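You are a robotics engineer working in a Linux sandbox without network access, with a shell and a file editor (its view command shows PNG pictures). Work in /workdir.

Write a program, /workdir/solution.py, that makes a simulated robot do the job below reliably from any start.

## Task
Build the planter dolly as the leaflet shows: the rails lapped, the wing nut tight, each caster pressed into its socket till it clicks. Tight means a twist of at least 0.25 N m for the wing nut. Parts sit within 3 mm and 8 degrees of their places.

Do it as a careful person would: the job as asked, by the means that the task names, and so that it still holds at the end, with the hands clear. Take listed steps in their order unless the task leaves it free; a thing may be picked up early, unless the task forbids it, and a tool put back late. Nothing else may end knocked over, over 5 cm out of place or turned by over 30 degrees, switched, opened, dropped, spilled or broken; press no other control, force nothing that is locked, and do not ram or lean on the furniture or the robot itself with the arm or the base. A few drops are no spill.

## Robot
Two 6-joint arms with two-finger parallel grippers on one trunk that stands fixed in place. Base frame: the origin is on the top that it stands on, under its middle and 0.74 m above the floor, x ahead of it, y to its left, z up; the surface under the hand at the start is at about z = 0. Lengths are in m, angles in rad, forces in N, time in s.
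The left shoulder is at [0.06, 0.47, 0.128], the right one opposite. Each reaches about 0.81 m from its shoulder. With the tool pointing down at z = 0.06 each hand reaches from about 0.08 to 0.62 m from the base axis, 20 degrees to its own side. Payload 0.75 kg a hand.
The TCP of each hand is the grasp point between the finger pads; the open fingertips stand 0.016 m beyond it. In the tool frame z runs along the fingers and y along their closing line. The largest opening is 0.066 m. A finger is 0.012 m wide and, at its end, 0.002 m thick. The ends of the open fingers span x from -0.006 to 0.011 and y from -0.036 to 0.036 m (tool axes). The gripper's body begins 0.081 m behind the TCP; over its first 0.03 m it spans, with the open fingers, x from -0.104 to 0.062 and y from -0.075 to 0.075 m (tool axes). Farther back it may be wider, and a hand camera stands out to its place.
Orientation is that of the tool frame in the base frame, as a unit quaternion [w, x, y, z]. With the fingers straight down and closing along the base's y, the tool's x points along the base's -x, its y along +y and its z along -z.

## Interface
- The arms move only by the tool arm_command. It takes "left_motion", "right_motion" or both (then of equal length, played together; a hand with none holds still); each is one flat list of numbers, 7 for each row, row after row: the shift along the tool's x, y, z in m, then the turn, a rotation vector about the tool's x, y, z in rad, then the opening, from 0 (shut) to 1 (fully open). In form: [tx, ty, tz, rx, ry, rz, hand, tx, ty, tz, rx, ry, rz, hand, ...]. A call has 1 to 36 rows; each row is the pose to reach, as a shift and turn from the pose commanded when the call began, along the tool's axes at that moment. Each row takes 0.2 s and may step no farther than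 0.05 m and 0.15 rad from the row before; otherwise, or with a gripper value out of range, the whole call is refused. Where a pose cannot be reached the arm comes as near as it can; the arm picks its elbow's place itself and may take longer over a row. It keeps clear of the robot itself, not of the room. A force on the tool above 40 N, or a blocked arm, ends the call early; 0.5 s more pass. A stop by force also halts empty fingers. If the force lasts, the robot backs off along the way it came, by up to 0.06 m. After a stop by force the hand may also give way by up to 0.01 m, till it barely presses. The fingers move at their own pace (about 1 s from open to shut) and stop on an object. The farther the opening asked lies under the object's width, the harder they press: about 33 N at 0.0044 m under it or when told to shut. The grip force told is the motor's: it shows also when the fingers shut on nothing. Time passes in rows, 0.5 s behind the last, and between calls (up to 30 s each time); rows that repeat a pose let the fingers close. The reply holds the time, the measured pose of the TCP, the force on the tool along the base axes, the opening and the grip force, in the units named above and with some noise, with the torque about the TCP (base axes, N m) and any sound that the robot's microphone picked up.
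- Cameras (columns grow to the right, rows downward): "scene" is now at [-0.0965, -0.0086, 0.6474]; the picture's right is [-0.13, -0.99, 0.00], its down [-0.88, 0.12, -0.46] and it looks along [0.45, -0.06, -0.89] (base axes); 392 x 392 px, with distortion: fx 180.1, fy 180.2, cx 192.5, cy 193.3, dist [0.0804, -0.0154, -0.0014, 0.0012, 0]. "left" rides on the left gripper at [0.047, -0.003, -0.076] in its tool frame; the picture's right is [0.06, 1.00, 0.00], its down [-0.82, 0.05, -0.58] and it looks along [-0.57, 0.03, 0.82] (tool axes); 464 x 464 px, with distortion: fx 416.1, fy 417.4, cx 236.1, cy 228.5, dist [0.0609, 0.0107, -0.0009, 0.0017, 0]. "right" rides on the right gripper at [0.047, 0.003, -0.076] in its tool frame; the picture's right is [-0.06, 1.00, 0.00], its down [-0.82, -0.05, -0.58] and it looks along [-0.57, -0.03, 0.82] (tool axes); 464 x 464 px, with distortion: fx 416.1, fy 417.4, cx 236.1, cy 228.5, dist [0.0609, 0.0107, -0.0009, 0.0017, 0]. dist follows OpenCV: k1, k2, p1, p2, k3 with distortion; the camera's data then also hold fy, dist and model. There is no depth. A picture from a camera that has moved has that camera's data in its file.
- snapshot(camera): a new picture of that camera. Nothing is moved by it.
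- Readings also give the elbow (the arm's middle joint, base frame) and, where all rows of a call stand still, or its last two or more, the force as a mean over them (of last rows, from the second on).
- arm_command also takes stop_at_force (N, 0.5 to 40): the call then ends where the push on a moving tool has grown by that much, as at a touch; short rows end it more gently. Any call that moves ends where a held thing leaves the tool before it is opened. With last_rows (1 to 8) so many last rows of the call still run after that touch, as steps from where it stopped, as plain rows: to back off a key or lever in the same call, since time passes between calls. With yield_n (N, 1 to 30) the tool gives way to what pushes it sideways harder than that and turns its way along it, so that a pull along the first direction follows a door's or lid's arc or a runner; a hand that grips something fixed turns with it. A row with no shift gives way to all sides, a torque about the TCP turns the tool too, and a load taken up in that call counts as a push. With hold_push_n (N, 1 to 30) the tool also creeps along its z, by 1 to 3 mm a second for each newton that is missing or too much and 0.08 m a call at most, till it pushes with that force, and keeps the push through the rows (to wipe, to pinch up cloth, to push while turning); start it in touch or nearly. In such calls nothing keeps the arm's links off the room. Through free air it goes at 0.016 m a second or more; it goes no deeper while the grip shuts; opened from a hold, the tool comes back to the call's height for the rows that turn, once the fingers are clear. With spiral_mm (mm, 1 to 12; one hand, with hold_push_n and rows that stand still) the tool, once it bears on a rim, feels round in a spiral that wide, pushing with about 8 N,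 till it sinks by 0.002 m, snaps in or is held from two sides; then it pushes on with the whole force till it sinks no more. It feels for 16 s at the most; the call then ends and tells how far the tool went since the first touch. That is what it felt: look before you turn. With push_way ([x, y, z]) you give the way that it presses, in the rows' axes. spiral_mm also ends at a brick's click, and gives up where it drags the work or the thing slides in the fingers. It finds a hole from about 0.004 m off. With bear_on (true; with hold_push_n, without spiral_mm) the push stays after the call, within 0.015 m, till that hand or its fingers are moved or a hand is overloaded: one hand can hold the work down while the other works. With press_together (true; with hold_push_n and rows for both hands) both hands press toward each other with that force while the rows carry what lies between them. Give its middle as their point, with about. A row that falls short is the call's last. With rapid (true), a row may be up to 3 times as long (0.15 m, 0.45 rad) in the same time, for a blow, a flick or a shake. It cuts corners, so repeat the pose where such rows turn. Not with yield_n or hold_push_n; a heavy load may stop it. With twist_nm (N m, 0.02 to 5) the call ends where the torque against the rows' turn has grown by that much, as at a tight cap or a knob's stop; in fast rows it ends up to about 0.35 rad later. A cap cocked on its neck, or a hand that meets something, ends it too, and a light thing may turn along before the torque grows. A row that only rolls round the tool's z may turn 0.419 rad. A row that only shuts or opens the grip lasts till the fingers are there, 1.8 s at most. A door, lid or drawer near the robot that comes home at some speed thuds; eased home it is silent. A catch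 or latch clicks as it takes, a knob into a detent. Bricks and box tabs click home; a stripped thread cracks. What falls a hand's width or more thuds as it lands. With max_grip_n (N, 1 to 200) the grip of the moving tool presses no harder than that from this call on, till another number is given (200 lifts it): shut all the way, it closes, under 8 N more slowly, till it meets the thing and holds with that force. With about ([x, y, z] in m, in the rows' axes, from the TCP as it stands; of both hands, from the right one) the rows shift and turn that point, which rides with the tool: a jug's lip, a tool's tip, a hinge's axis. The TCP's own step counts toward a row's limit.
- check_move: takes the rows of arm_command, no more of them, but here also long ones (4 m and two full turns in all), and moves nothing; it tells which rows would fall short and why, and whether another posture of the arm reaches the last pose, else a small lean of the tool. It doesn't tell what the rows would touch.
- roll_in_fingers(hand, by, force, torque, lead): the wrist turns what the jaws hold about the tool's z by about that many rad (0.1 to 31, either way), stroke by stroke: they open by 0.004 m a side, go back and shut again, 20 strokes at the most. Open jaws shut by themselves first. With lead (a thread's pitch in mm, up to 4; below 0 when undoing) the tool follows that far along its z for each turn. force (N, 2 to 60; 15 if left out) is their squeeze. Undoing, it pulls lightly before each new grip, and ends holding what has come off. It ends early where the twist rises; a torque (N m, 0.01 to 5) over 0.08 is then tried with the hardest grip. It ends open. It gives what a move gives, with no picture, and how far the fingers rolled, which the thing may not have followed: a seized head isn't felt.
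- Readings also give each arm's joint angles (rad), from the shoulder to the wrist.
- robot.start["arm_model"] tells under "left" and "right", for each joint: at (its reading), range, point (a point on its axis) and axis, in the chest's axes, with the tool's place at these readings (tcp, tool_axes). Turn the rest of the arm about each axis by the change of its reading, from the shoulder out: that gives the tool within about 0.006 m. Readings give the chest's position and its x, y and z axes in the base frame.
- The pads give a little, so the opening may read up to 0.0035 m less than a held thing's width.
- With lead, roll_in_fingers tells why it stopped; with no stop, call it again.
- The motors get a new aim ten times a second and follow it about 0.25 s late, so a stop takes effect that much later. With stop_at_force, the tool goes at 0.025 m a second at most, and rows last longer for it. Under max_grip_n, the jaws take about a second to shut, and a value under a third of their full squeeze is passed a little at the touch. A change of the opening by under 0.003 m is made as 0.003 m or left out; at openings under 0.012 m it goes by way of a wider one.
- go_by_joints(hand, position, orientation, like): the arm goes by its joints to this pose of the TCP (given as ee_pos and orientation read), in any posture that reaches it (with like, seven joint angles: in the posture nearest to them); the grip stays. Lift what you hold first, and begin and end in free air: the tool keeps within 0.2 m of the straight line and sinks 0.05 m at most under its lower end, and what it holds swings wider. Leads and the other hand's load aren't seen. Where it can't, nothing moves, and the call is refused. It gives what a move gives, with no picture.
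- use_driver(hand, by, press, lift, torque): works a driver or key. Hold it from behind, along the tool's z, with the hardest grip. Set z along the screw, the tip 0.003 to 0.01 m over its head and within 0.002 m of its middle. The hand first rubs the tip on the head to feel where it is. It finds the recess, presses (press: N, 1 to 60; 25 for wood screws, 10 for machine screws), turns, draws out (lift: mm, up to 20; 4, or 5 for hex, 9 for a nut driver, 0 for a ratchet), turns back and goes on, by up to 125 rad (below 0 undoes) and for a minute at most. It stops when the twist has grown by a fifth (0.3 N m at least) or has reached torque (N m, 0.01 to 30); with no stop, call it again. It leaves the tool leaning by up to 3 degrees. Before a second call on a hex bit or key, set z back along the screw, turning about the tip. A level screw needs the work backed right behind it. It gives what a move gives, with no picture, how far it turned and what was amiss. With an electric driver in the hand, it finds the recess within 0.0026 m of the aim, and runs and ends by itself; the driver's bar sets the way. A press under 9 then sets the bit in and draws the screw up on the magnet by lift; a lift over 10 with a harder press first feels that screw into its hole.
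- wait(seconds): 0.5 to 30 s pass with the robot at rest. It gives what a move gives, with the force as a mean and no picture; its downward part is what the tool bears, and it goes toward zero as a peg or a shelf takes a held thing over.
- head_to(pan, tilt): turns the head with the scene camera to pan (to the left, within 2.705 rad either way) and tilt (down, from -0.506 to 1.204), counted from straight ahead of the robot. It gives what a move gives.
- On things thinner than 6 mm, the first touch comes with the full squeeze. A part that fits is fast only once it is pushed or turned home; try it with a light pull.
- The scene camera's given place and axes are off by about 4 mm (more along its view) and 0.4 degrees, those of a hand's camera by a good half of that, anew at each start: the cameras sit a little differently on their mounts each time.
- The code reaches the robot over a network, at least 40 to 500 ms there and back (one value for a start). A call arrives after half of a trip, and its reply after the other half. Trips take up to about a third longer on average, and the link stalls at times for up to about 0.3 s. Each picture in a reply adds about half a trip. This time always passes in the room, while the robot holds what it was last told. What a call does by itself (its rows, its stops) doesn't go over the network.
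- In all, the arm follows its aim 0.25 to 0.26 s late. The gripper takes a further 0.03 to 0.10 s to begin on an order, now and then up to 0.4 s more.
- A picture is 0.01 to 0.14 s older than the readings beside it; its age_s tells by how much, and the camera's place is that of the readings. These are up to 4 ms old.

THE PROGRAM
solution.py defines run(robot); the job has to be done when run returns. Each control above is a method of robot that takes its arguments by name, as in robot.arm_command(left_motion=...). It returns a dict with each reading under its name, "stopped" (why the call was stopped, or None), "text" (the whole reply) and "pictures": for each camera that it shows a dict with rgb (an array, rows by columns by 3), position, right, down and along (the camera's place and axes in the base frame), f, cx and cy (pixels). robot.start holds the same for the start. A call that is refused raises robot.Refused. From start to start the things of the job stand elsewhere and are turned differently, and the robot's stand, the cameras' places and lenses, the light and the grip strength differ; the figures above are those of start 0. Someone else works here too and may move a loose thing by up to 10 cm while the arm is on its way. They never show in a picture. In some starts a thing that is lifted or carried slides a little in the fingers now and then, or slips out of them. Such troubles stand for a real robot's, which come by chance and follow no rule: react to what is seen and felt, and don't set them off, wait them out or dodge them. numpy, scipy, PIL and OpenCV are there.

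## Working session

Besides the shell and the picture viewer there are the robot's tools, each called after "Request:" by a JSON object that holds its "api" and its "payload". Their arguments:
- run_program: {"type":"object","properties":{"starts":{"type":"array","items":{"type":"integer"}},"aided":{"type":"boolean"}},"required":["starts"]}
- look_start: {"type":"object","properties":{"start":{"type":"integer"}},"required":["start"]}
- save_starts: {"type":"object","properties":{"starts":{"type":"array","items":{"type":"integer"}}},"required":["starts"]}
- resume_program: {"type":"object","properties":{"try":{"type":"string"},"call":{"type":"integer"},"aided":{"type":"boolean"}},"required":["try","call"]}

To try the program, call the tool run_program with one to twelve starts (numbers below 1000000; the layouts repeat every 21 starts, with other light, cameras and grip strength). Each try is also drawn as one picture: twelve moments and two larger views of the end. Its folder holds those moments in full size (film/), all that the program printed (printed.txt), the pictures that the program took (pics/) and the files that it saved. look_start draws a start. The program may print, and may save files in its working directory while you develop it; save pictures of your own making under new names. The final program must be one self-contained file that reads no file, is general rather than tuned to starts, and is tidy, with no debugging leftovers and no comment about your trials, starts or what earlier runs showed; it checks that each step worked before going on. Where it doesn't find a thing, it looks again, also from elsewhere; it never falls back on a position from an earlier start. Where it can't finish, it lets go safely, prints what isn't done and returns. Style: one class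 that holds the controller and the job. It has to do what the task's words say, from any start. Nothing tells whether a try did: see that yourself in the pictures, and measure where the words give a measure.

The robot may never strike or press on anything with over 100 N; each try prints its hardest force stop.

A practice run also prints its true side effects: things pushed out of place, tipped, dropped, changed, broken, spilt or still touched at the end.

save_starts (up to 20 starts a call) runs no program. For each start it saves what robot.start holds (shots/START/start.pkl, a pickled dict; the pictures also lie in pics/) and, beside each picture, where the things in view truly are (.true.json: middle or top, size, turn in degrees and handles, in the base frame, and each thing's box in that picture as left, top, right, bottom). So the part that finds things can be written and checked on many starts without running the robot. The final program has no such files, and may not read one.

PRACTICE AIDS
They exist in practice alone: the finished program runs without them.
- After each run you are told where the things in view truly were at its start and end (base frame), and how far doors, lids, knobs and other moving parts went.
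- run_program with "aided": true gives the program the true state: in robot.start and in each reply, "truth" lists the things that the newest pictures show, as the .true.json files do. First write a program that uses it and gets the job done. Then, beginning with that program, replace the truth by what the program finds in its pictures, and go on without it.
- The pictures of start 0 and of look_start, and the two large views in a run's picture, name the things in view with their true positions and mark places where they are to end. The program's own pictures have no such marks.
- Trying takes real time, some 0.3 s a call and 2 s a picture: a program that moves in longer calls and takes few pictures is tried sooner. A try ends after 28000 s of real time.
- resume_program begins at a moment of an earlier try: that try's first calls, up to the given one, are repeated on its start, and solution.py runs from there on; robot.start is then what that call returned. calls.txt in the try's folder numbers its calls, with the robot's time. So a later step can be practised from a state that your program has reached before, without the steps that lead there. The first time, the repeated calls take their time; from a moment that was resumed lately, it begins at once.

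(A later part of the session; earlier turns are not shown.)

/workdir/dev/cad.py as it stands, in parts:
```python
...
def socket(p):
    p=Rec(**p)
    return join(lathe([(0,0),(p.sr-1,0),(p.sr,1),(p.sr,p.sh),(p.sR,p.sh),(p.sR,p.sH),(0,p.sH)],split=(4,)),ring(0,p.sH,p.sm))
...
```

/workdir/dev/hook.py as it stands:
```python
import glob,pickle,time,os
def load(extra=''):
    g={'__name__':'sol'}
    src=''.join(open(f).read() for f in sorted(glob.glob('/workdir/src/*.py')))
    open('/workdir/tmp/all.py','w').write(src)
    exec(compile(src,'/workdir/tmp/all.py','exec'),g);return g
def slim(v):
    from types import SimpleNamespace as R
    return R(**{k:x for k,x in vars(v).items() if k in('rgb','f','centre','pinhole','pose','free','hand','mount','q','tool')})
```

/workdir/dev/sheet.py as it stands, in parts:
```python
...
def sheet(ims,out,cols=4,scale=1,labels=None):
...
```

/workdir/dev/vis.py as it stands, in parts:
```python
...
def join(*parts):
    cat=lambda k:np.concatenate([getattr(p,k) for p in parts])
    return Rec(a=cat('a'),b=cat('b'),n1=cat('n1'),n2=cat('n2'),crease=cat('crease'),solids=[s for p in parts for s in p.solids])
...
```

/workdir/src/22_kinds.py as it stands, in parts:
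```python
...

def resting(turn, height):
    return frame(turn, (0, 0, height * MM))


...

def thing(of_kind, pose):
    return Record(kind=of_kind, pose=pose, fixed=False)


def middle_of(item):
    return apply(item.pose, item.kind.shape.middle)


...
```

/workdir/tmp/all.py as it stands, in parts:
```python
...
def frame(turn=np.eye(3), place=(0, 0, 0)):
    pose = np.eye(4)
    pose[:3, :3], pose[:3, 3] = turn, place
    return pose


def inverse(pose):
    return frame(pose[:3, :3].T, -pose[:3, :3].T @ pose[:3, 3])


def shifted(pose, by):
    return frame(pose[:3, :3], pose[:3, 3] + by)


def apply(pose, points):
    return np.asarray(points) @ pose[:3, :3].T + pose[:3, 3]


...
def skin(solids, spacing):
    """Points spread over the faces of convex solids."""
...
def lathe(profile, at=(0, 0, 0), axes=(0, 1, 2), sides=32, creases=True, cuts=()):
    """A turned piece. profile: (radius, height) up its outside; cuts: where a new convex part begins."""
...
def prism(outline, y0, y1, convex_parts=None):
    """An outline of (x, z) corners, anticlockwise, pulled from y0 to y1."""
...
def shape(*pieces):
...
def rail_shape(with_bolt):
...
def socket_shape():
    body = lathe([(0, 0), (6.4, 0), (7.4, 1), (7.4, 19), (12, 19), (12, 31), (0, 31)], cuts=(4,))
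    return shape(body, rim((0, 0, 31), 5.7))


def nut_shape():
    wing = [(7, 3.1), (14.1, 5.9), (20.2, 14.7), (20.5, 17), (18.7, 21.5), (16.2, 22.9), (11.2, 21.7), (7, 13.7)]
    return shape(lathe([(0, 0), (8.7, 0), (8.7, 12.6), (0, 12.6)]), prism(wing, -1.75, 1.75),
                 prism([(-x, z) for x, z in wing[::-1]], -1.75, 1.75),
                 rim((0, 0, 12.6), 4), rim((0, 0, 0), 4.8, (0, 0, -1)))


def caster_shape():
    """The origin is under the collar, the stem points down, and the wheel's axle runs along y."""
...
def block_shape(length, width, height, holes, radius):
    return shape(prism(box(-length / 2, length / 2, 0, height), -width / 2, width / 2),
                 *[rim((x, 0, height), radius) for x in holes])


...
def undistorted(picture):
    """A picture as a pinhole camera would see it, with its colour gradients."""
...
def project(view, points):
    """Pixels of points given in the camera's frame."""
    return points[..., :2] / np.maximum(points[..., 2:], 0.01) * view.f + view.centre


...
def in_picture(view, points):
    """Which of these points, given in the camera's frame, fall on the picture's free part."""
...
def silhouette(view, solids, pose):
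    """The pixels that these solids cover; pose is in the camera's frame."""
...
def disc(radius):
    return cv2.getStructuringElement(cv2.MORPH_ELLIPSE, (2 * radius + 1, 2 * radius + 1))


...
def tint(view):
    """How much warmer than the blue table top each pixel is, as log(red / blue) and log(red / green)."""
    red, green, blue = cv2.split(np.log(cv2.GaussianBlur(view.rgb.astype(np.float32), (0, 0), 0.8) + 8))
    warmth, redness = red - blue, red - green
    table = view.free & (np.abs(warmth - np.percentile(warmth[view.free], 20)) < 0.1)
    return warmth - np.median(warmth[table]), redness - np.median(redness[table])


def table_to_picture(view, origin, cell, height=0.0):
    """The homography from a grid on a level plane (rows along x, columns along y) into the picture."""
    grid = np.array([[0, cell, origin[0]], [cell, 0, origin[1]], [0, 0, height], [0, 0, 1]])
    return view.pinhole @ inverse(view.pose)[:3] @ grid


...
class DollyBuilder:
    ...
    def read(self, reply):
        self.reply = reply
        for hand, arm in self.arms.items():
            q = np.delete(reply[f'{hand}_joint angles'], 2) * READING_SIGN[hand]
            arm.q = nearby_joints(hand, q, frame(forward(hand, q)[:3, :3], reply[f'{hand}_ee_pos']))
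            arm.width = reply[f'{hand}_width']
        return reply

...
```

View /workdir/tmp/a.png

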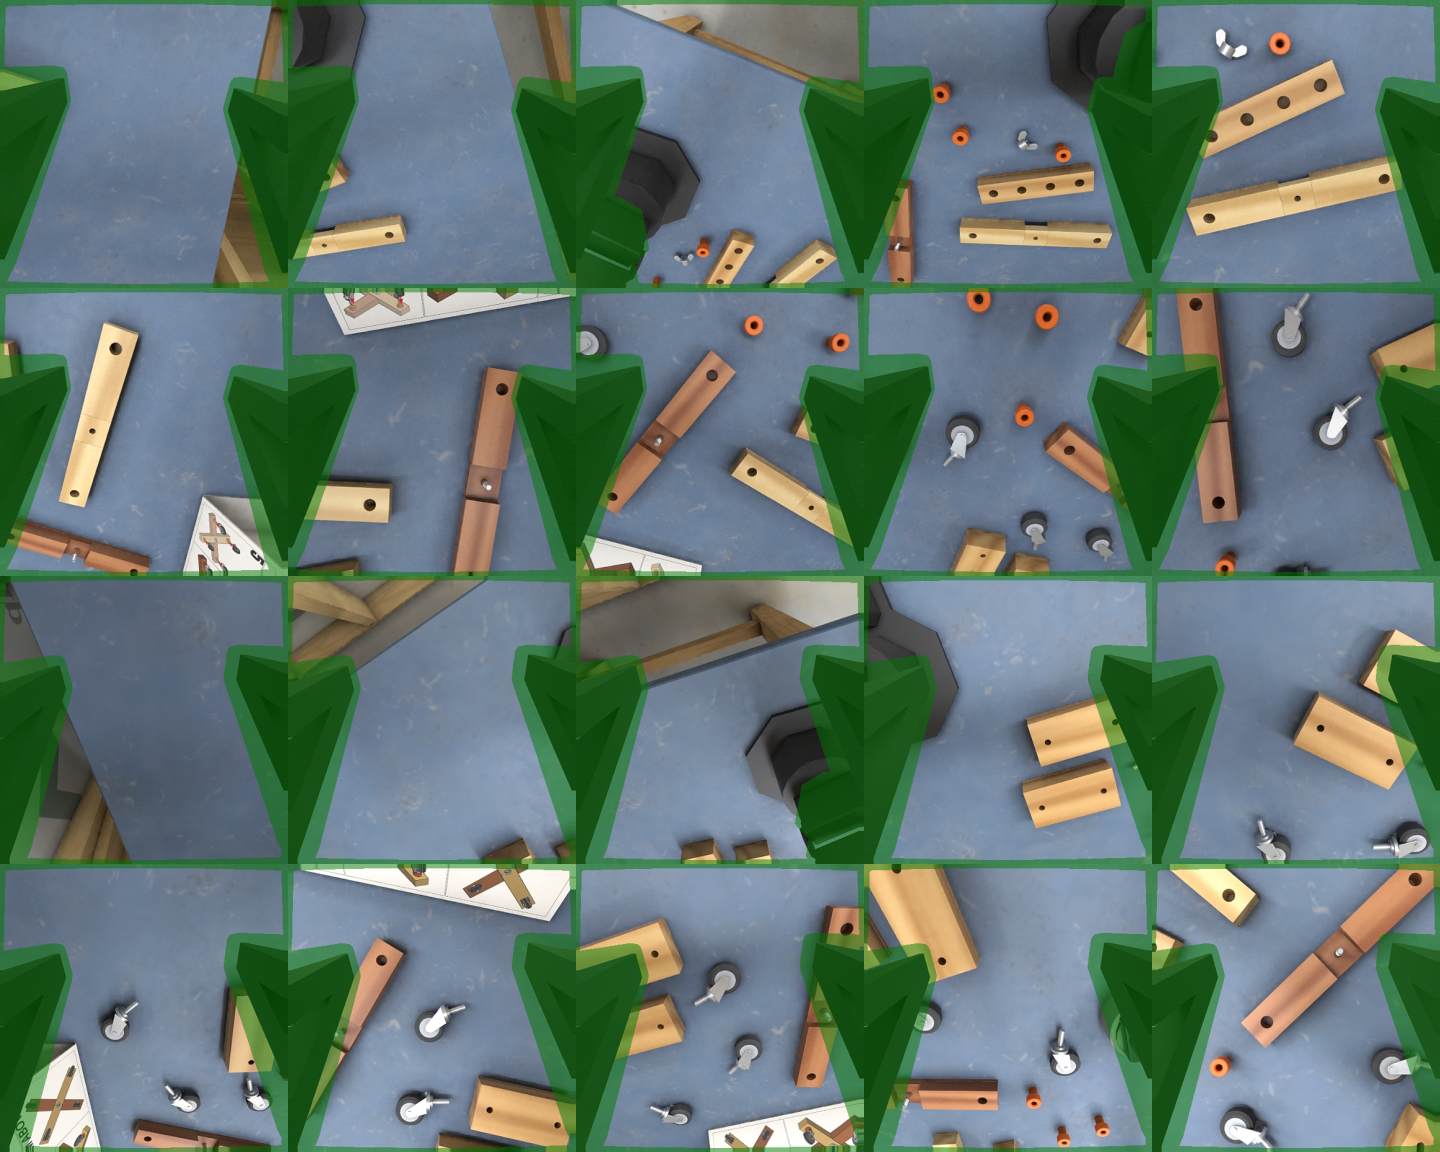

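Request:
{"api": "run_program", "payload": {"starts": [1,2,6,8,14,19], "aided": true}}

```text
start 1: the program ran to its end; ended at 85 s after 42 calls; force stops 0; side effects: none; picture: runs/010_start1/film.png
truly, at the start (base frame, m): bolt rail middle [0.344, -0.16, 0.02], turned 4.0 degrees; cross rail middle [0.207, 0.09, 0.013], turned -87.0 degrees; caster socket middle [0.117, 0.043, 0.016], turned -108.0 degrees; caster socket middle [0.415, 0.235, 0.016], turned 32.0 degrees; caster socket middle [0.29, -0.055, 0.016], turned 174.0 degrees; caster socket middle [0.326, -0.222, 0.016], turned -10.0 degrees; wing nut middle [0.094, -0.204, 0.009], turned 131.0 degrees; stem caster middle [0.32, -0.588, 0.013], turned -62.0 degrees; stem caster middle [0.507, -0.375, 0.013], turned -33.0 degrees; stem caster middle [0.301, -0.269, 0.013], turned 83.0 degrees; stem caster middle [0.531, -0.485, 0.013], turned -65.0 degrees; caster block middle [0.32, -0.455, 0.018], turned -90.0 degrees; caster block middle [0.215, -0.415, 0.018], turned -90.0 degrees
truly, at the end (base frame, m): bolt rail middle [0.344, -0.16, 0.02], turned 4.0 degrees; cross rail middle [0.207, 0.09, 0.013], turned -87.0 degrees; caster socket middle [0.117, 0.043, 0.016], turned -108.0 degrees; caster socket middle [0.415, 0.235, 0.016], turned 32.0 degrees; caster socket middle [0.29, -0.055, 0.016], turned 174.0 degrees; caster socket middle [0.326, -0.222, 0.016], turned -10.0 degrees; wing nut middle [0.094, -0.204, 0.009], turned 131.0 degrees; stem caster middle [0.301, -0.269, 0.013], turned 83.0 degrees; stem caster middle [0.531, -0.485, 0.013], turned -65.0 degrees; socket block middle [0.28, 0.125, 0.013], turned -90.0 degrees; leaflet middle [0.634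, -0.063, 0.133], turned -94.0 degrees
20 cpu 3.488893138 84.6
True cpu 5.487591548

start 2: the program ran to its end; ended at 92 s after 42 calls; force stops 0; side effects: none; picture: runs/010_start2/film.png
truly, at the start (base frame, m): bolt rail middle [0.416, 0.019, 0.02], turned 23.0 degrees; cross rail middle [0.401, 0.486, 0.013], turned -75.0 degrees; caster socket middle [0.197, 0.238, 0.016], turned -117.0 degrees; caster socket middle [0.157, 0.363, 0.016], turned -11.0 degrees; caster socket middle [0.283, 0.237, 0.016], turned 76.0 degrees; caster socket middle [0.089, 0.189, 0.016], turned 137.0 degrees; wing nut middle [0.313, 0.156, 0.009], turned 125.0 degrees; stem caster middle [0.153, 0.092, 0.013], turned -79.0 degrees; stem caster middle [0.43, -0.297, 0.013], turned -39.0 degrees; stem caster middle [0.244, -0.283, 0.013], turned 112.0 degrees; stem caster middle [0.102, -0.066, 0.013], turned 37.0 degrees; caster block middle [0.32, -0.155, 0.018], turned -90.0 degrees; caster block middle [0.215, -0.115, 0.018], turned -90.0 degrees; socket block middle [0.28, 0.425, 0.013], turned -90.0 degrees; leaflet middle [0.691, 0.077, 0.133], turned -93.0 degrees
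truly, at the end (base frame, m): bolt rail middle [0.416, 0.019, 0.02], turned 23.0 degrees; cross rail middle [0.401, 0.486, 0.013], turned -75.0 degrees; caster socket middle [0.197, 0.238, 0.016], turned -117.0 degrees; caster socket middle [0.157, 0.363, 0.016], turned -11.0 degrees; caster socket middle [0.283, 0.237, 0.016], turned 76.0 degrees; caster socket middle [0.089, 0.189, 0.016], turned 137.0 degrees; wing nut middle [0.313, 0.156, 0.009], turned 125.0 degrees; stem caster middle [0.153, 0.092, 0.013], turned -79.0 degrees; stem caster middle [0.43, -0.297, 0.013], turned -39.0 degrees; stem caster middle [0.244, -0.283, 0.013], turned 112.0 degrees; stem caster middle [0.102, -0.066, 0.013], turned 37.0 degrees; socket block middle [0.28, 0.425, 0.013], turned -90.0 degrees; caster block middle [0.215, -0.115, 0.018], turned -90.0 degrees; caster block middle [0.32, -0.155, 0.018], turned -90.0 degrees; leaflet middle [0.691, 0.077, 0.133], turned -93.0 degrees
20 cpu 3.59226374 91.3
True cpu 5.53186513

start 6: the program ran to its end; ended at 89 s after 42 calls; force stops 0; side effects: none; picture: runs/010_start6/film.png
truly, at the start (base frame, m): bolt rail middle [0.443, -0.065, 0.02], turned 100.0 degrees; cross rail middle [0.191, 0.022, 0.013], turned 92.0 degrees; caster socket middle [0.412, 0.19, 0.016], turned -151.0 degrees; caster socket middle [0.284, -0.162, 0.016], turned -179.0 degrees; caster socket middle [0.266, -0.231, 0.016], turned 16.0 degrees; caster socket middle [0.333, 0.031, 0.016], turned 73.0 degrees; wing nut middle [0.14, -0.308, 0.009], turned 120.0 degrees; stem caster middle [0.307, -0.289, 0.013], turned 87.0 degrees; stem caster middle [0.436, -0.429, 0.013], turned 26.0 degrees; stem caster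 middle [0.074, -0.12, 0.013], turned 67.0 degrees; stem caster middle [0.347, -0.597, 0.013], turned 144.0 degrees; caster block middle [0.32, -0.455, 0.018], turned -90.0 degrees; caster block middle [0.215, -0.415, 0.018], turned -90.0 degrees; leaflet middle [0.663, -0.282, 0.133], turned -88.0 degrees; socket block middle [0.28, 0.125, 0.013], turned -90.0 degrees
truly, at the end (base frame, m): bolt rail middle [0.443, -0.065, 0.02], turned 100.0 degrees; cross rail middle [0.191, 0.022, 0.013], turned 92.0 degrees; caster socket middle [0.412, 0.19, 0.016], turned -151.0 degrees; caster socket middle [0.284, -0.162, 0.016], turned -179.0 degrees; caster socket middle [0.266, -0.231, 0.016], turned 16.0 degrees; caster socket middle [0.333, 0.031, 0.016], turned 73.0 degrees; wing nut middle [0.14, -0.308, 0.009], turned 120.0 degrees; stem caster middle [0.307, -0.289, 0.013], turned 87.0 degrees; stem caster middle [0.074, -0.12, 0.013], turned 67.0 degrees; socket block middle [0.28, 0.125, 0.013], turned -90.0 degrees
20 cpu 3.4925691380000004 89.2
True cpu 5.428078908

start 8: the program ran to its end; ended at 98 s after 43 calls; force stops 0; side effects: none; picture: runs/010_start8/film.png
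truly, at the start (base frame, m): bolt rail middle [0.38, 0.002, 0.02], turned 178.0 degrees; cross rail middle [0.163, 0.241, 0.013], turned -102.0 degrees; caster socket middle [0.423, 0.258, 0.016], turned 48.0 degrees; caster socket middle [0.252, 0.123, 0.016], turned -77.0 degrees; caster socket middle [0.334, 0.08, 0.016], turned -67.0 degrees; caster socket middle [0.484, 0.303, 0.016], turned -172.0 degrees; wing nut middle [0.075, -0.269, 0.009], turned -34.0 degrees; stem caster middle [0.126, -0.179, 0.013], turned -39.0 degrees; stem caster middle [0.219, -0.417, 0.013], turned 54.0 degrees; stem caster middle [0.154, -0.074, 0.013], turned 70.0 degrees; stem caster middle [0.424, -0.211, 0.013], turned -105.0 degrees; caster block middle [0.32, -0.305, 0.018], turned -90.0 degrees; socket block middle [0.28, 0.275, 0.013], turned -90.0 degrees; caster block middle [0.215, -0.265, 0.018], turned -90.0 degrees; leaflet middle [0.679, -0.004, 0.133], turned -89.0 degrees
truly, at the end (base frame, m): bolt rail middle [0.38, 0.002, 0.02], turned 178.0 degrees; cross rail middle [0.163, 0.241, 0.013], turned -102.0 degrees; caster socket middle [0.423, 0.258, 0.016], turned 48.0 degrees; caster socket middle [0.252, 0.123, 0.016], turned -77.0 degrees; caster socket middle [0.334, 0.08, 0.016], turned -67.0 degrees; caster socket middle [0.484, 0.303, 0.016], turned -172.0 degrees; wing nut middle [0.075, -0.269, 0.009], turned -34.0 degrees; stem caster middle [0.126, -0.179, 0.013], turned -39.0 degrees; stem caster middle [0.219, -0.417, 0.013], turned 54.0 degrees; stem caster middle [0.154, -0.074, 0.013], turned 70.0 degrees; stem caster middle [0.424, -0.211, 0.013], turned -105.0 degrees; socket block middle [0.28, 0.275, 0.013], turned -90.0 degrees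; leaflet middle [0.679, -0.004, 0.133], turned -89.0 degrees; caster block middle [0.215, -0.265, 0.018], turned -90.0 degrees; caster block middle [0.32, -0.305, 0.018], turned -90.0 degrees
20 cpu 3.5976291189999996 97.9
True cpu 5.626221778

start 14: the program ran to its end; ended at 96 s after 43 calls; force stops 0; side effects: none; picture: runs/010_start14/film.png
truly, at the start (base frame, m): bolt rail middle [0.437, -0.019, 0.02], turned 88.0 degrees; cross rail middle [0.202, 0.132, 0.013], turned -94.0 degrees; caster socket middle [0.134, 0.317, 0.016], turned -100.0 degrees; caster socket middle [0.373, 0.022, 0.016], turned 157.0 degrees; caster socket middle [0.281, -0.084, 0.016], turned -22.0 degrees; caster socket middle [0.383, 0.26, 0.016], turned -70.0 degrees; wing nut middle [0.095, 0.053, 0.009], turned 133.0 degrees; stem caster middle [0.132, -0.149, 0.013], turned 7.0 degrees; stem caster middle [0.447, -0.305, 0.013], turned -160.0 degrees; stem caster middle [0.056, -0.279, 0.013], turned 82.0 degrees; stem caster middle [0.456, -0.424, 0.013], turned 58.0 degrees; socket block middle [0.28, 0.175, 0.013], turned -90.0 degrees; caster block middle [0.215, -0.365, 0.018], turned -90.0 degrees; caster block middle [0.32, -0.405, 0.018], turned -90.0 degrees; leaflet middle [0.679, -0.067, 0.133], turned -89.0 degrees
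truly, at the end (base frame, m): bolt rail middle [0.437, -0.019, 0.02], turned 88.0 degrees; cross rail middle [0.202, 0.132, 0.013], turned -94.0 degrees; caster socket middle [0.134, 0.317, 0.016], turned -100.0 degrees; caster socket middle [0.373, 0.022, 0.016], turned 157.0 degrees; caster socket middle [0.281, -0.084, 0.016], turned -22.0 degrees; caster socket middle [0.383, 0.26, 0.016], turned -70.0 degrees; wing nut middle [0.095, 0.053, 0.009], turned 133.0 degrees; stem caster middle [0.132, -0.149, 0.013], turned 7.0 degrees; stem caster middle [0.447, -0.305, 0.013], turned -160.0 degrees; stem caster middle [0.056, -0.279, 0.013], turned 82.0 degrees; socket block middle [0.28, 0.175, 0.013], turned -90.0 degrees; leaflet middle [0.679, -0.067, 0.133], turned -89.0 degrees
20 cpu 3.6240335100000003 96.0
True cpu 5.659950569

start 19: the program ran to its end; ended at 96 s after 42 calls; force stops 0; side effects: none; picture: runs/010_start19/film.png
truly, at the start (base frame, m): bolt rail middle [0.403, -0.095, 0.02], turned 113.0 degrees; cross rail middle [0.115, 0.179, 0.013], turned -42.0 degrees; caster socket middle [0.458, 0.281, 0.016], turned -7.0 degrees; caster socket middle [0.393, 0.209, 0.016], turned 124.0 degrees; caster socket middle [0.275, 0.403, 0.016], turned -80.0 degrees; caster socket middle [0.14, -0.128, 0.016], turned -42.0 degrees; wing nut middle [0.142, -0.197, 0.009], turned -106.0 degrees; stem caster middle [0.255, -0.049, 0.013], turned -126.0 degrees; stem caster middle [0.238, -0.156, 0.013], turned -59.0 degrees; stem caster middle [0.097, -0.311, 0.013], turned 44.0 degrees; stem caster middle [0.327, -0.322, 0.049], turned 68.0 degrees; socket block middle [0.28, 0.225, 0.013], turned -90.0 degrees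; caster block middle [0.215, -0.315, 0.018], turned -90.0 degrees; caster block middle [0.328, -0.351, 0.018], turned -111.0 degrees; leaflet middle [0.682, -0.014, 0.133], turned -91.0 degrees
truly, at the end (base frame, m): bolt rail middle [0.403, -0.095, 0.02], turned 113.0 degrees; cross rail middle [0.115, 0.179, 0.013], turned -42.0 degrees; caster socket middle [0.458, 0.281, 0.016], turned -7.0 degrees; caster socket middle [0.393, 0.209, 0.016], turned 124.0 degrees; caster socket middle [0.275, 0.403, 0.016], turned -80.0 degrees; caster socket middle [0.14, -0.128, 0.016], turned -42.0 degrees; wing nut middle [0.142, -0.197, 0.009], turned -106.0 degrees; stem caster middle [0.255, -0.049, 0.013], turned -126.0 degrees; stem caster middle [0.238, -0.156, 0.013], turned -59.0 degrees; stem caster middle [0.097, -0.311, 0.013], turned 44.0 degrees; stem caster middle [0.327, -0.322, 0.049], turned 68.0 degrees; socket block middle [0.28, 0.225, 0.013], turned -90.0 degrees; leaflet middle [0.682, -0.014, 0.133], turned -91.0 degrees
20 cpu 3.4900659570000006 95.4
True cpu 5.559126037
```

```bash
cd /workdir; cat > dev/b6.py <<'E'
import sys,pickle;sys.path.insert(0,'/workdir/dev');import hook;globals().update(hook.load());from sheet import sheet
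ims=[]
for d in ('009_start0','010_start19','010_start14'):
    tr,views,cor=pickle.load(open('runs/'+d+'/log.pkl','rb'))
    acc=np.zeros((420,800,4),np.float32);rgb=np.zeros((420,800,3),np.float32)
    for v in views:
        w,r=tint(v)
        lab=np.where(w<0.13,0,np.where(w<0.52,1,np.where(r<0.8,2,3)))
        H=table_to_picture(v,(-0.1,-0.8),0.002,0.012)
        oh=np.float32(np.eye(4)[lab]*v.free[...,None])
        acc+=cv2.warpPerspective(oh,H,(800,420),flags=cv2.INTER_LINEAR|cv2.WARP_INVERSE_MAP)
    n=acc.sum(2,keepdims=True);p=acc/np.maximum(n,1e-3)
    ims.append(np.uint8(p@np.array([[0,0,120],[255,255,255],[200,200,0],[255,0,0]])))
    ims.append(cv2.applyColorMap(np.uint8(n[...,0]*30),cv2.COLORMAP_JET)[...,::-1])
sheet(ims,'tmp/a.png',2,0.95)
E
python dev/b6.py
```

```text
(no output)
```

View /workdir/tmp/a.png

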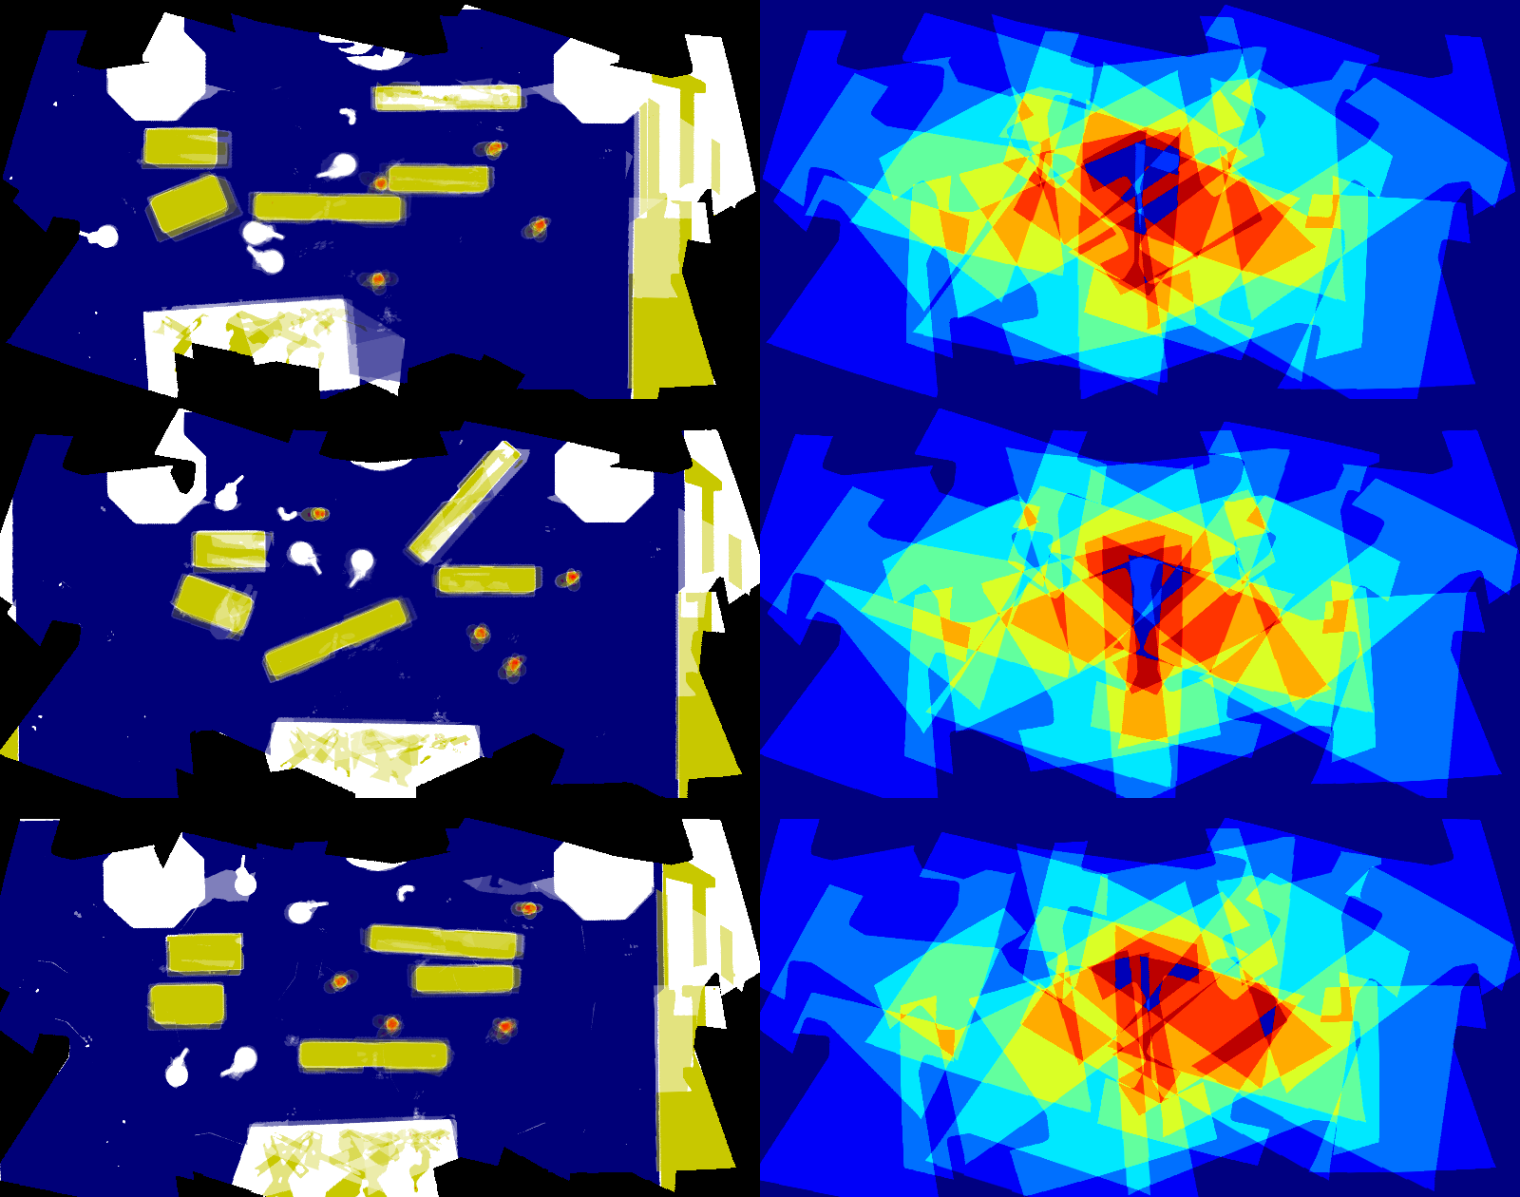

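```bash
cd /workdir; cat > dev/truth.py <<'E'
import json,glob,numpy as np
def true_things(s):
    out={}
    for f in glob.glob(f'/workdir/shots/{s%21}/pics/*.true.json'):
        for t in json.load(open(f))['things']: out[(t['name'],tuple(t['centre']))]=t
    return list(out.values())
E
cat > dev/b7.py <<'E'
import sys,pickle,glob;sys.path.insert(0,'/workdir/dev');import hook;globals().update(hook.load());from sheet import sheet
from truth import true_things
np.set_printoptions(precision=2,suppress=True,linewidth=200)
K={'bolt rail':BOLT_RAIL,'cross rail':CROSS_RAIL,'caster block':CASTER_BLOCK,'socket block':SOCKET_BLOCK,'caster socket':SOCKET}
D={}
for d in sorted(glob.glob('runs/009*')+glob.glob('runs/010*')):
    tr,views,cor=pickle.load(open(d+'/log.pkl','rb'));s=int(d.split('start')[1])
    for v in views:
        w,r=tint(v);F=np.dstack([w,r,v.rgb.max(2)/255])
        for t in true_things(s):
            if t['name'] in K: m=silhouette(v,K[t['name']].shape.solids,inverse(v.pose)@frame(rz(t['yaw']*DEG),[*t['centre'][:2],0]))
            elif t['name']=='stem caster':
                m=np.zeros(v.free.shape,np.uint8);u=project(v,apply(inverse(v.pose),t['centre']));cv2.circle(m,tuple(np.int32(u.clip(-1e4,1e4))),12,1,-1)
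            else: continue
            m=(cv2.erode(m,disc(2))>0)&v.free
            D.setdefault(t['name'],[]).append(F[m])
col={'bolt rail':(255,0,255),'cross rail':(255,255,0),'caster block':(0,255,0),'socket block':(0,255,255),'caster socket':(255,80,0),'stem caster':(255,255,255)}
ims=[]
for lo,hi in ((0,.25),(.25,.97),(.97,1.1)):
  im=np.zeros((400,500,3),np.uint8)
  for x in np.arange(0,2.5,.25): im[:,int((x+.2)*200)%500]=60;im[399-int((x+.2)*200)%400]=60
  for k,F in D.items():
    F=np.concatenate(F);F=F[(F[:,2]>lo)&(F[:,2]<=hi)]
    if len(F): F=F[np.random.randint(len(F),size=min(len(F),3000))];im[(399-(F[:,1]+.2)*200).clip(0,399).astype(int),((F[:,0]+.2)*200).clip(0,499).astype(int)]=col[k]
  ims.append(im)
sheet(ims,'tmp/a.png',3)
E
python dev/b7.py
```

```text
(no output)
```

View /workdir/tmp/a.png

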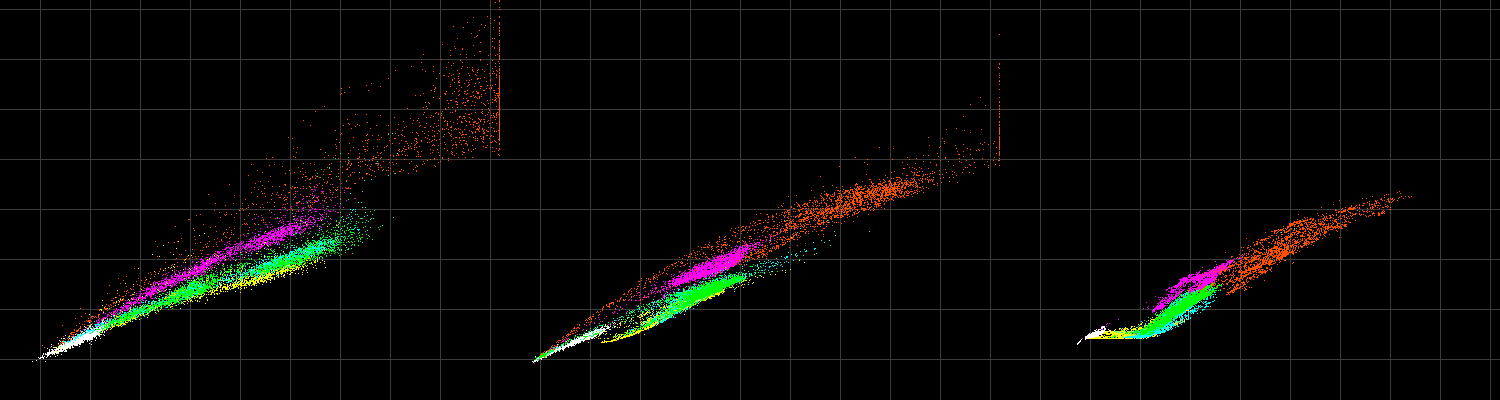

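```bash
cd /workdir; python - <<'E'
p='/workdir/src/22_kinds.py';s=open(p).read()
a=s.index('def resting');b=s.index('def thing(')
s=s[:a]+'''def rest(tip=0, height=0, period=360):
    """A way to lie on a level top: tipped about x, raised, and looking the same again after a turn of period."""
    return Record(pose=frame(rx(tip * DEG), (0, 0, height * MM)), period=period * DEG)


def kind(name, model, colour=None, count=0, rests=(rest(period=180),), hue=0):
    return Record(name=name, shape=model, colour=colour, count=count, rests=rests, hue=hue)


TABLE, GREY, WOOD, ORANGE = range(4)
RAIL_TOP, HOLE_SPAN, BOLT_TOP = 26 * MM, 125 * MM, 40 * MM
SOCKET_NECK, SOCKET_HEIGHT, STEM_LENGTH = 19 * MM, 31 * MM, 25.4 * MM

BOLT_RAIL = kind('bolt rail', rail_shape(with_bolt=True), WOOD, 1, hue=1)
CROSS_RAIL = kind('cross rail', rail_shape(with_bolt=False), WOOD, 1, hue=-1)
SOCKET_BLOCK = kind('socket block', block_shape(199, 44, 26, (-75, -25, 25, 75), 7.75), WOOD, 1)
CASTER_BLOCK = kind('caster block', block_shape(141, 70, 36, (-49, 49), 4.3), WOOD, 2)
SOCKET = kind('socket', socket_shape(), ORANGE, 4, (rest(period=0), rest(90, 12), rest(180, 31, 0)))
NUT = kind('wing nut', nut_shape(), GREY, 1, (rest(90, 8.7), rest(period=180), rest(180, 22.9, 180)))
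CASTER = kind('caster', caster_shape(), GREY, 4, (rest(90, 12.8), rest(-90, 12.8)))
LEAFLET = kind('leaflet', shape(prism([(0, 0), (193, 0), (165, 265), (150, 265)], -210, 210)), GREY, 1, (rest(),))
KINDS = LEAFLET, BOLT_RAIL, CROSS_RAIL, CASTER_BLOCK, SOCKET_BLOCK, SOCKET, CASTER, NUT
MAST = kind('camera mast', shape(lathe([(0, 0), (65, 0), (65, 30), (40, 30), (40, 700), (0, 700)], sides=12, cuts=(3,))))
ARM_BASE = kind('arm base', shape(lathe([(0, 0), (114, 0), (114, 25), (75, 25), (75, 170), (0, 170)], sides=12, cuts=(3,))))
UNSEEN = kind('unseen things', shape(prism([(-200, 0), (850, 0), (850, 350), (620, 350), (500, 80), (-200, 80)], -900, 900,
                                           [box(-200, 850, 0, 80), [(500, 80), (850, 80), (850, 350), (620, 350)]])))


'''+s[b:]
open(p,'w').write(s)
E
cat > src/34_search.py <<'E'
# ---------------------------------------------------------------- finding things

WORK_AREA = np.array([[-0.04, -0.76], [0.76, 0.76]])
FLAT_SPREAD, FREE_SPREAD = (0.01, 0.01, 0.0006, 0.003, 0.003, 0.2), (0.008, 0.008, 0.008, 0.25, 0.25, 0.2)


def classify(view):
    """Adds to the view which pixels may show the table, grey parts, wood or an orange socket."""
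    warmth, redness = tint(view)
    brightest = view.rgb.max(2)
    glare = brightest > 245
    orange = (warmth > np.where(glare, 0.95, 1.15)) & (redness > np.where(glare, 0.42, 0.62))
    wood = ~orange & (warmth > np.where(glare, 0.18, 0.4))
    view.colours = {TABLE: warmth < 0.13, GREY: (warmth >= 0.13) & (warmth < 0.42), WOOD: wood, ORANGE: orange}
    view.hue = redness - 0.45 * warmth


def outline_in(view, item):
    return silhouette(view, item.kind.shape.solids, inverse(view.pose) @ item.pose)


def unexplained(view, things):
    """The weight of each pixel as a sign of something new: none where a known thing accounts for it."""
    weight = view.free.astype(np.float32)
    for item in things:
        covers = cv2.dilate(outline_in(view, item), disc(2)) > 0
        if item.kind.colour is None or item.kind is LEAFLET:
            weight[covers] = 0
        else:
            weight[covers & view.colours[item.kind.colour]] = -0.3
    return np.where(view.free, weight, 0)


def overhead(views, weights, colour, height, area, cell):
    """Seen from above at this height: +1 where the views agree on the colour, -1 where none shows it."""
    size = np.ceil((area[1] - area[0]) / cell).astype(int)
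    total = np.zeros((*size, 2), np.float32)
    for view, weight in zip(views, weights):
        layers = np.dstack([np.where(view.colours[colour], weight, -np.abs(weight)), np.abs(weight)])
        total += cv2.warpPerspective(layers, table_to_picture(view, area[0], cell, height), size[::-1],
                                     flags=cv2.INTER_LINEAR | cv2.WARP_INVERSE_MAP)
    return total[..., 0] / np.maximum(total[..., 1], 0.8)


def footprint(model, pose, cell, half):
    """A shape seen from above, in a square of cells round the origin."""
    mask = np.zeros((2 * half + 1, 2 * half + 1), np.uint8)
    for part in model.solids:
        corners = (apply(pose, part.corners)[:, 1::-1] / cell + half) * 16
        cv2.fillConvexPoly(mask, cv2.convexHull(np.rint(corners).astype(np.int32)), 1, shift=4)
    return mask


def proposals(of_kind, views, weights, area, floor, count):
    """The poses, resting at the height floor, at which a kind's footprint best matches its colour."""
    model = of_kind.shape
    cell = max(1.5 * MM, model.radius / 38)
    half = math.ceil(model.radius / cell) + 4
    area = np.array([np.maximum(area[0], WORK_AREA[0]), np.minimum(area[1], WORK_AREA[1])])
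    found = []
    for way in of_kind.rests:
        middle = apply(way.pose, model.middle)
        level = 0 if of_kind is LEAFLET else middle[2] * (1 if of_kind.colour == GREY else 1.5)
        signs = overhead(views, weights, of_kind.colour, floor + level, area, cell)
        if signs.max() < 0.3:
            continue
        yaws = np.linspace(0, way.period, max(1, round(way.period * model.radius / cell / 3)), endpoint=False)
        poses = [frame(rz(yaw)) @ shifted(way.pose, -middle * [1, 1, 0]) for yaw in yaws]
        best, choice = np.full(signs.shape, -1, np.float32), np.zeros(signs.shape, int)
        for k, pose in enumerate(poses):
            inner = footprint(model, pose, cell, half)
            border = cv2.dilate(inner, disc(4)) - cv2.dilate(inner, disc(1))
            stamp = inner / inner.sum() - 0.35 * border / border.sum()
            match = cv2.filter2D(signs, -1, stamp, borderType=cv2.BORDER_CONSTANT)
            choice[match > best] = k
            best = np.maximum(best, match)
        for row, column in zip(*np.nonzero((best >= cv2.dilate(best, disc(3))) & (best > 0.3))):
            place = np.r_[area[0] + cell * np.array([row, column]), floor]
            found.append((best[row, column], shifted(poses[choice[row, column]], place)))
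    return sorted(found, key=lambda pair: -pair[0])[:count]


def facing(views, item):
    """The views that show a good part of this thing, best first."""
    points = apply(item.pose, item.kind.shape.skin[::7])
    shares = [in_picture(view, apply(inverse(view.pose), points)).mean() for view in views]
    merit = [share / np.linalg.norm(view.pose[:3, 3] - middle_of(item)) for share, view in zip(shares, views)]
    return [views[k] for k in np.argsort(merit)[::-1] if shares[k] > 0.35 * max(shares) and shares[k] > 0.05]


def neighbours(item, things, reach=0.06):
    return [other for other in things if other is not item and np.linalg.norm(middle_of(other) - middle_of(item))
            < other.kind.shape.radius + item.kind.shape.radius + reach]


def colour_match(item, views, weights):
    """The share of a thing's outline that has its colour in these views, and how well its hue suits it."""
    right = wrong = hue = 0
    for view, weight in zip(views, weights):
        inside = cv2.erode(outline_in(view, item), disc(1)) > 0
        hits = inside & view.colours[item.kind.colour] & (weight > 0)
        right, hue = right + hits.sum(), hue + view.hue[hits].sum()
        wrong += np.abs(weight[inside & ~hits]).sum()
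    return right / (right + wrong + 20), item.kind.hue * hue / (right + 1)


def examined(item, views, things, weights):
    """Fits a proposed thing to the views and returns how well it is borne out by edges and colour."""
    chosen = facing(views, item)[:4]
    others = neighbours(item, things)
    flat = fit(item.kind.shape, item.pose, chosen, frame(place=middle_of(item)), FLAT_SPREAD, others)
    item.pose, score = flat.pose, flat.score
    if len(chosen) > 1 and item.kind is not LEAFLET:
        free = fit(item.kind.shape, item.pose, chosen, frame(place=middle_of(item)), FREE_SPREAD, others)
        if free.score > score + 0.08 and apply(free.pose, item.kind.shape.corners)[:, 2].min() > -2 * MM:
            item.pose, score = free.pose, free.score - 0.04
    share, hue = colour_match(item, chosen, [w for view in chosen for v, w in zip(views, weights) if v is view])
    item.score, item.share = score, share
    return score * min(1.0, share / 0.7) ** 2 + hue


def discover(of_kind, wanted, views, things, area):
    """Looks in the views for up to so many things of one kind beside the known ones."""
    weights = [unexplained(view, things) for view in views]
    floors = [(area, 0.0)]
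    if of_kind.colour != WOOD and of_kind is not LEAFLET:
        for item in things:
            corners = apply(item.pose, item.kind.shape.corners)
            span = np.array([corners.min(0)[:2] - 0.04, corners.max(0)[:2] + 0.04])
            if item.kind.colour == WOOD and (span[0] < area[1]).all() and (span[1] > area[0]).all():
                floors.append((span, item.pose[2, 3] + (36 if item.kind is CASTER_BLOCK else 26) * MM))
    places = sorted((pair for span, floor in floors for pair in proposals(of_kind, views, weights, span, floor, 12)),
                    key=lambda pair: -pair[0])
    tried = [thing(of_kind, pose) for _, pose in places[:3 * wanted + 3]]
    merits = [examined(item, views, things, weights) for item in tried]
    found = []
    for k in np.argsort(merits)[::-1]:
        gaps = [np.linalg.norm(middle_of(tried[k]) - middle_of(other)) for other in found]
        print(of_kind.name, (middle_of(tried[k])*1000).round(), tried[k].pose[2,:3].round(2), 'match %.2f merit %.2f score %.2f share %.2f'%(places[k][0],merits[k],tried[k].score,tried[k].share)) if DEBUG else 0
        if merits[k] > 0.25 and len(found) < wanted and min(gaps, default=1) > 0.75 * of_kind.shape.radius:
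            found.append(tried[k])
    return found


DEBUG=0
E
cat > dev/b8.py <<'E'
import sys,pickle,glob,time;sys.path.insert(0,'/workdir/dev');import hook;G=hook.load();globals().update(G);from sheet import sheet
from truth import true_things
np.set_printoptions(precision=2,suppress=True,linewidth=200)
def revive(v):
    r=undistorted(dict(rgb=v.rgb,f=v.f,cx=v.centre[0],cy=v.centre[1],position=v.pose[:3,3],right=v.pose[:3,0],down=v.pose[:3,1],along=v.pose[:3,2]))
    v.gx,v.gy=r.gx,r.gy;classify(v);return v
NAME={'caster socket':'socket','stem caster':'caster'}
def report(things,s):
    out=[]
    for t in true_things(s):
        n=NAME.get(t['name'],t['name']);c=[i for i in things if i.kind.name==n]
        if not c: out.append(n+' MISSING');continue
        i=min(c,key=lambda i:np.linalg.norm(middle_of(i)-t['centre']));e=(middle_of(i)-t['centre'])*1000
        out.append('%s %s%.1f/%.2f'%(n[:6],'' if np.linalg.norm(e)<3 else '!!'+str(e.round()),np.linalg.norm(e),i.score))
    print(s,' | '.join(sorted(out)))
if __name__=='__main__':
  G['DEBUG']=len(sys.argv)==2
  for d in sys.argv[1:]:
    tr,views,cor=pickle.load(open(d+'/log.pkl','rb'));s=int(d.split('start')[1]);views=[revive(v) for v in views]
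    things=[thing(MAST,np.eye(4))]+[thing(ARM_BASE,frame(place=SHOULDER[h]*[1,1,0])) for h in HANDS];ts=[]
    for k in KINDS:
        t=time.time();things+=discover(k,k.count,views,things,WORK_AREA);ts.append(time.time()-t)
    report(things,s);print(np.array(ts))
    pickle.dump([(i.kind.name,i.pose) for i in things],open(f'tmp/world{s}.pkl','wb'))
E
python dev/b8.py runs/010_start19
```

```text
(no output)
```

```bash
cd /workdir; sed -i "s/g={'__name__':'sol'}/g={}/" dev/hook.py; sed -i "s/exec(compile(src,'\/workdir\/tmp\/all.py','exec'),g);return g/exec(compile(src,'\/workdir\/tmp\/all.py','exec'),g);return g/" dev/hook.py; python dev/b8.py runs/010_start19
```

```text
leaflet [682. -13. 133.] [-0.   -0.01  1.  ] match 0.52 merit 0.61 score 0.61 share 0.76
leaflet [300. 723. 132.] [ 0. -0.  1.] match 0.31 merit 0.43 score 0.43 share 0.73
leaflet [172. 729. 132.] [ 0. -0.  1.] match 0.35 merit 0.16 score 0.16 share 0.77
leaflet [693. 156. 132.] [0. 0. 1.] match 0.36 merit 0.12 score 0.13 share 0.67
bolt rail [402. -94.  20.] [-0. -0.  1.] match 1.01 merit 0.64 score 0.57 share 0.98
bolt rail [114. 179.  20.] [0. 0. 1.] match 1.02 merit 0.55 score 0.61 share 0.97
bolt rail [534. 652.  20.] [-0. -0.  1.] match 0.79 merit 0.05 score 0.12 share 0.78
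bolt rail [270. 264.  20.] [ 0. -0.  1.] match 0.65 merit 0.01 score 0.08 share 0.55
bolt rail [449. 658.  20.] [0. 0. 1.] match 0.74 merit 0.01 score 0.07 share 0.74
bolt rail [472. 658.  20.] [ 0. -0.  1.] match 0.74 merit 0.00 score 0.07 share 0.76
cross rail [114. 179.  13.] [0. 0. 1.] match 1.13 merit 0.77 score 0.72 share 0.97
cross rail [279. 266.  13.] [0. 0. 1.] match 0.74 merit 0.32 score 0.32 share 0.65
cross rail [279. 210.  13.] [0. 0. 1.] match 0.68 merit 0.29 score 0.30 share 0.63
cross rail [547. 652.  13.] [-0. -0.  1.] match 0.82 merit 0.21 score 0.14 share 0.81
cross rail [483. 658.  13.] [0. 0. 1.] match 0.71 merit 0.13 score 0.07 share 0.77
cross rail [452. 659.  13.] [0. 0. 1.] match 0.73 merit 0.12 score 0.06 share 0.76
caster block [ 215. -315.   19.] [-0. -0.  1.] match 1.18 merit 0.71 score 0.71 share 0.99
caster block [ 328. -351.   18.] [ 0. -0.  1.] match 0.88 merit 0.65 score 0.65 share 0.87
caster block [ 320. -373.   18.] [-0. -0.  1.] match 0.74 merit 0.37 score 0.37 share 0.74
caster block [602. 683.  18.] [ 0. -0.  1.] match 0.85 merit 0.22 score 0.22 share 1.00
caster block [586. 660.  18.] [-0.  0.  1.] match 0.84 merit 0.17 score 0.17 share 0.97
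caster block [611. 661.  18.] [ 0. -0.  1.] match 0.86 merit 0.16 score 0.16 share 0.98
caster block [272. 197.  18.] [0. 0. 1.] match 0.82 merit 0.15 score 0.15 share 0.70
caster block [582. 674.  18.] [-0. -0.  1.] match 0.83 merit 0.15 score 0.15 share 0.95
caster block [274. 254.  18.] [0. 0. 1.] match 0.79 merit 0.12 score 0.14 share 0.65
socket block [279. 225.  13.] [ 0. -0.  1.] match 1.12 merit 0.70 score 0.70 share 0.99
socket block [587. 649.  13.] [ 0. -0.  1.] match 0.89 merit 0.12 score 0.12 share 0.94
socket block [454. 659.  13.] [0. 0. 1.] match 0.62 merit 0.07 score 0.07 share 0.70
socket block [572. 681.  13.] [-0.  0.  1.] match 0.84 merit 0.05 score 0.05 share 0.94
socket block [399. 664.  13.] [0. 0. 1.] match 0.61 merit 0.04 score 0.05 share 0.67
socket block [593. 690.  13.] [-0.  0.  1.] match 0.84 merit 0.04 score 0.04 share 0.98
socket [ 140. -128.   15.] [-0.  0.  1.] match 0.62 merit 0.46 score 0.61 share 0.61
socket [392. 210.  15.] [0. 0. 1.] match 0.30 merit 0.30 score 0.61 share 0.49
socket [ 140. -132.   16.] [-0.  0. -1.] match 0.62 merit 0.11 score 0.21 share 0.52
socket [ 142. -133.   17.] [-0.    0.99 -0.17] match 0.46 merit 0.11 score 0.21 share 0.52
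socket [389. 212.  15.] [-0. -0. -1.] match 0.30 merit 0.10 score 0.21 share 0.48
socket [ 139. -121.   12.] [-0.  1.  0.] match 0.44 merit 0.09 score 0.17 share 0.52
caster [255. -48.  13.] [-0.  1. -0.] match 1.07 merit 0.50 score 0.50 share 0.93
caster [  98. -312.   13.] [-0.  1. -0.] match 1.20 merit 0.48 score 0.48 share 0.96
caster [ 238. -156.   13.] [-0.  1. -0.] match 1.08 merit 0.46 score 0.46 share 0.90
caster [ 327. -321.   49.] [-0.  1. -0.] match 1.04 merit 0.42 score 0.42 share 0.90
caster [  93. -322.   13.] [ 0. -1. -0.] match 1.05 merit 0.37 score 0.37 share 0.89
caster [ 228. -149.   13.] [-0. -1. -0.] match 0.94 merit 0.33 score 0.33 share 0.84
caster [ 327. -333.   49.] [-0. -1. -0.] match 0.91 merit 0.29 score 0.29 share 0.85
caster [257. -42.  13.] [-0. -1. -0.] match 0.95 merit 0.29 score 0.29 share 0.83
caster [ 345. -317.   49.] [-0. -1. -0.] match 0.68 merit 0.14 score 0.14 share 0.84
caster [102. 648.  13.] [-0. -1.  0.] match 0.85 merit 0.07 score 0.07 share 0.82
caster [ 55. 710.  13.] [ 0.  1. -0.] match 0.86 merit 0.06 score 0.06 share 0.98
caster [119. 667.  13.] [ 0. -1.  0.] match 0.86 merit 0.06 score 0.06 share 0.83
caster [132. 721.  13.] [-0.  1.  0.] match 0.85 merit 0.04 score 0.04 share 0.95
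caster [ 28. 695.  13.] [-0.  1.  0.] match 0.85 merit 0.04 score 0.04 share 0.97
caster [124. 728.  13.] [-0. -1. -0.] match 0.85 merit 0.02 score 0.02 share 0.99
wing nut [ 142. -197.    9.] [ 0.  1. -0.] match 1.13 merit 0.55 score 0.55 share 0.97
wing nut [ 92. 663.   9.] [-0.  1.  0.] match 0.99 merit 0.20 score 0.20 share 0.89
wing nut [103. 663.   9.] [-0.  1.  0.] match 0.94 merit 0.15 score 0.15 share 0.94
wing nut [ 93. 654.   9.] [-0.  1. -0.] match 0.98 merit 0.12 score 0.12 share 0.96
wing nut [ 88. 662.  11.] [ 0. -0.  1.] match 0.95 merit 0.12 score 0.12 share 0.89
wing nut [ 88. 657.  11.] [ 0.  0. -1.] match 0.95 merit 0.09 score 0.09 share 0.94
19 bolt r 1.6/0.57 | caster 0.5/0.46 | caster 0.7/0.65 | caster 0.8/0.50 | caster 1.0/0.71 | caster 1.1/0.48 | caster 1.4/0.42 | cross  0.8/0.72 | leafle 1.4/0.61 | socket !![ 117. -193.   -1.]225.9/0.61 | socket !![-66. -71.  -1.]96.9/0.61 | socket 0.6/0.61 | socket 0.9/0.70 | socket 1.3/0.61 | wing n 0.3/0.55
[0.31 0.55 0.55 0.89 0.63 1.85 4.87 2.54]
```

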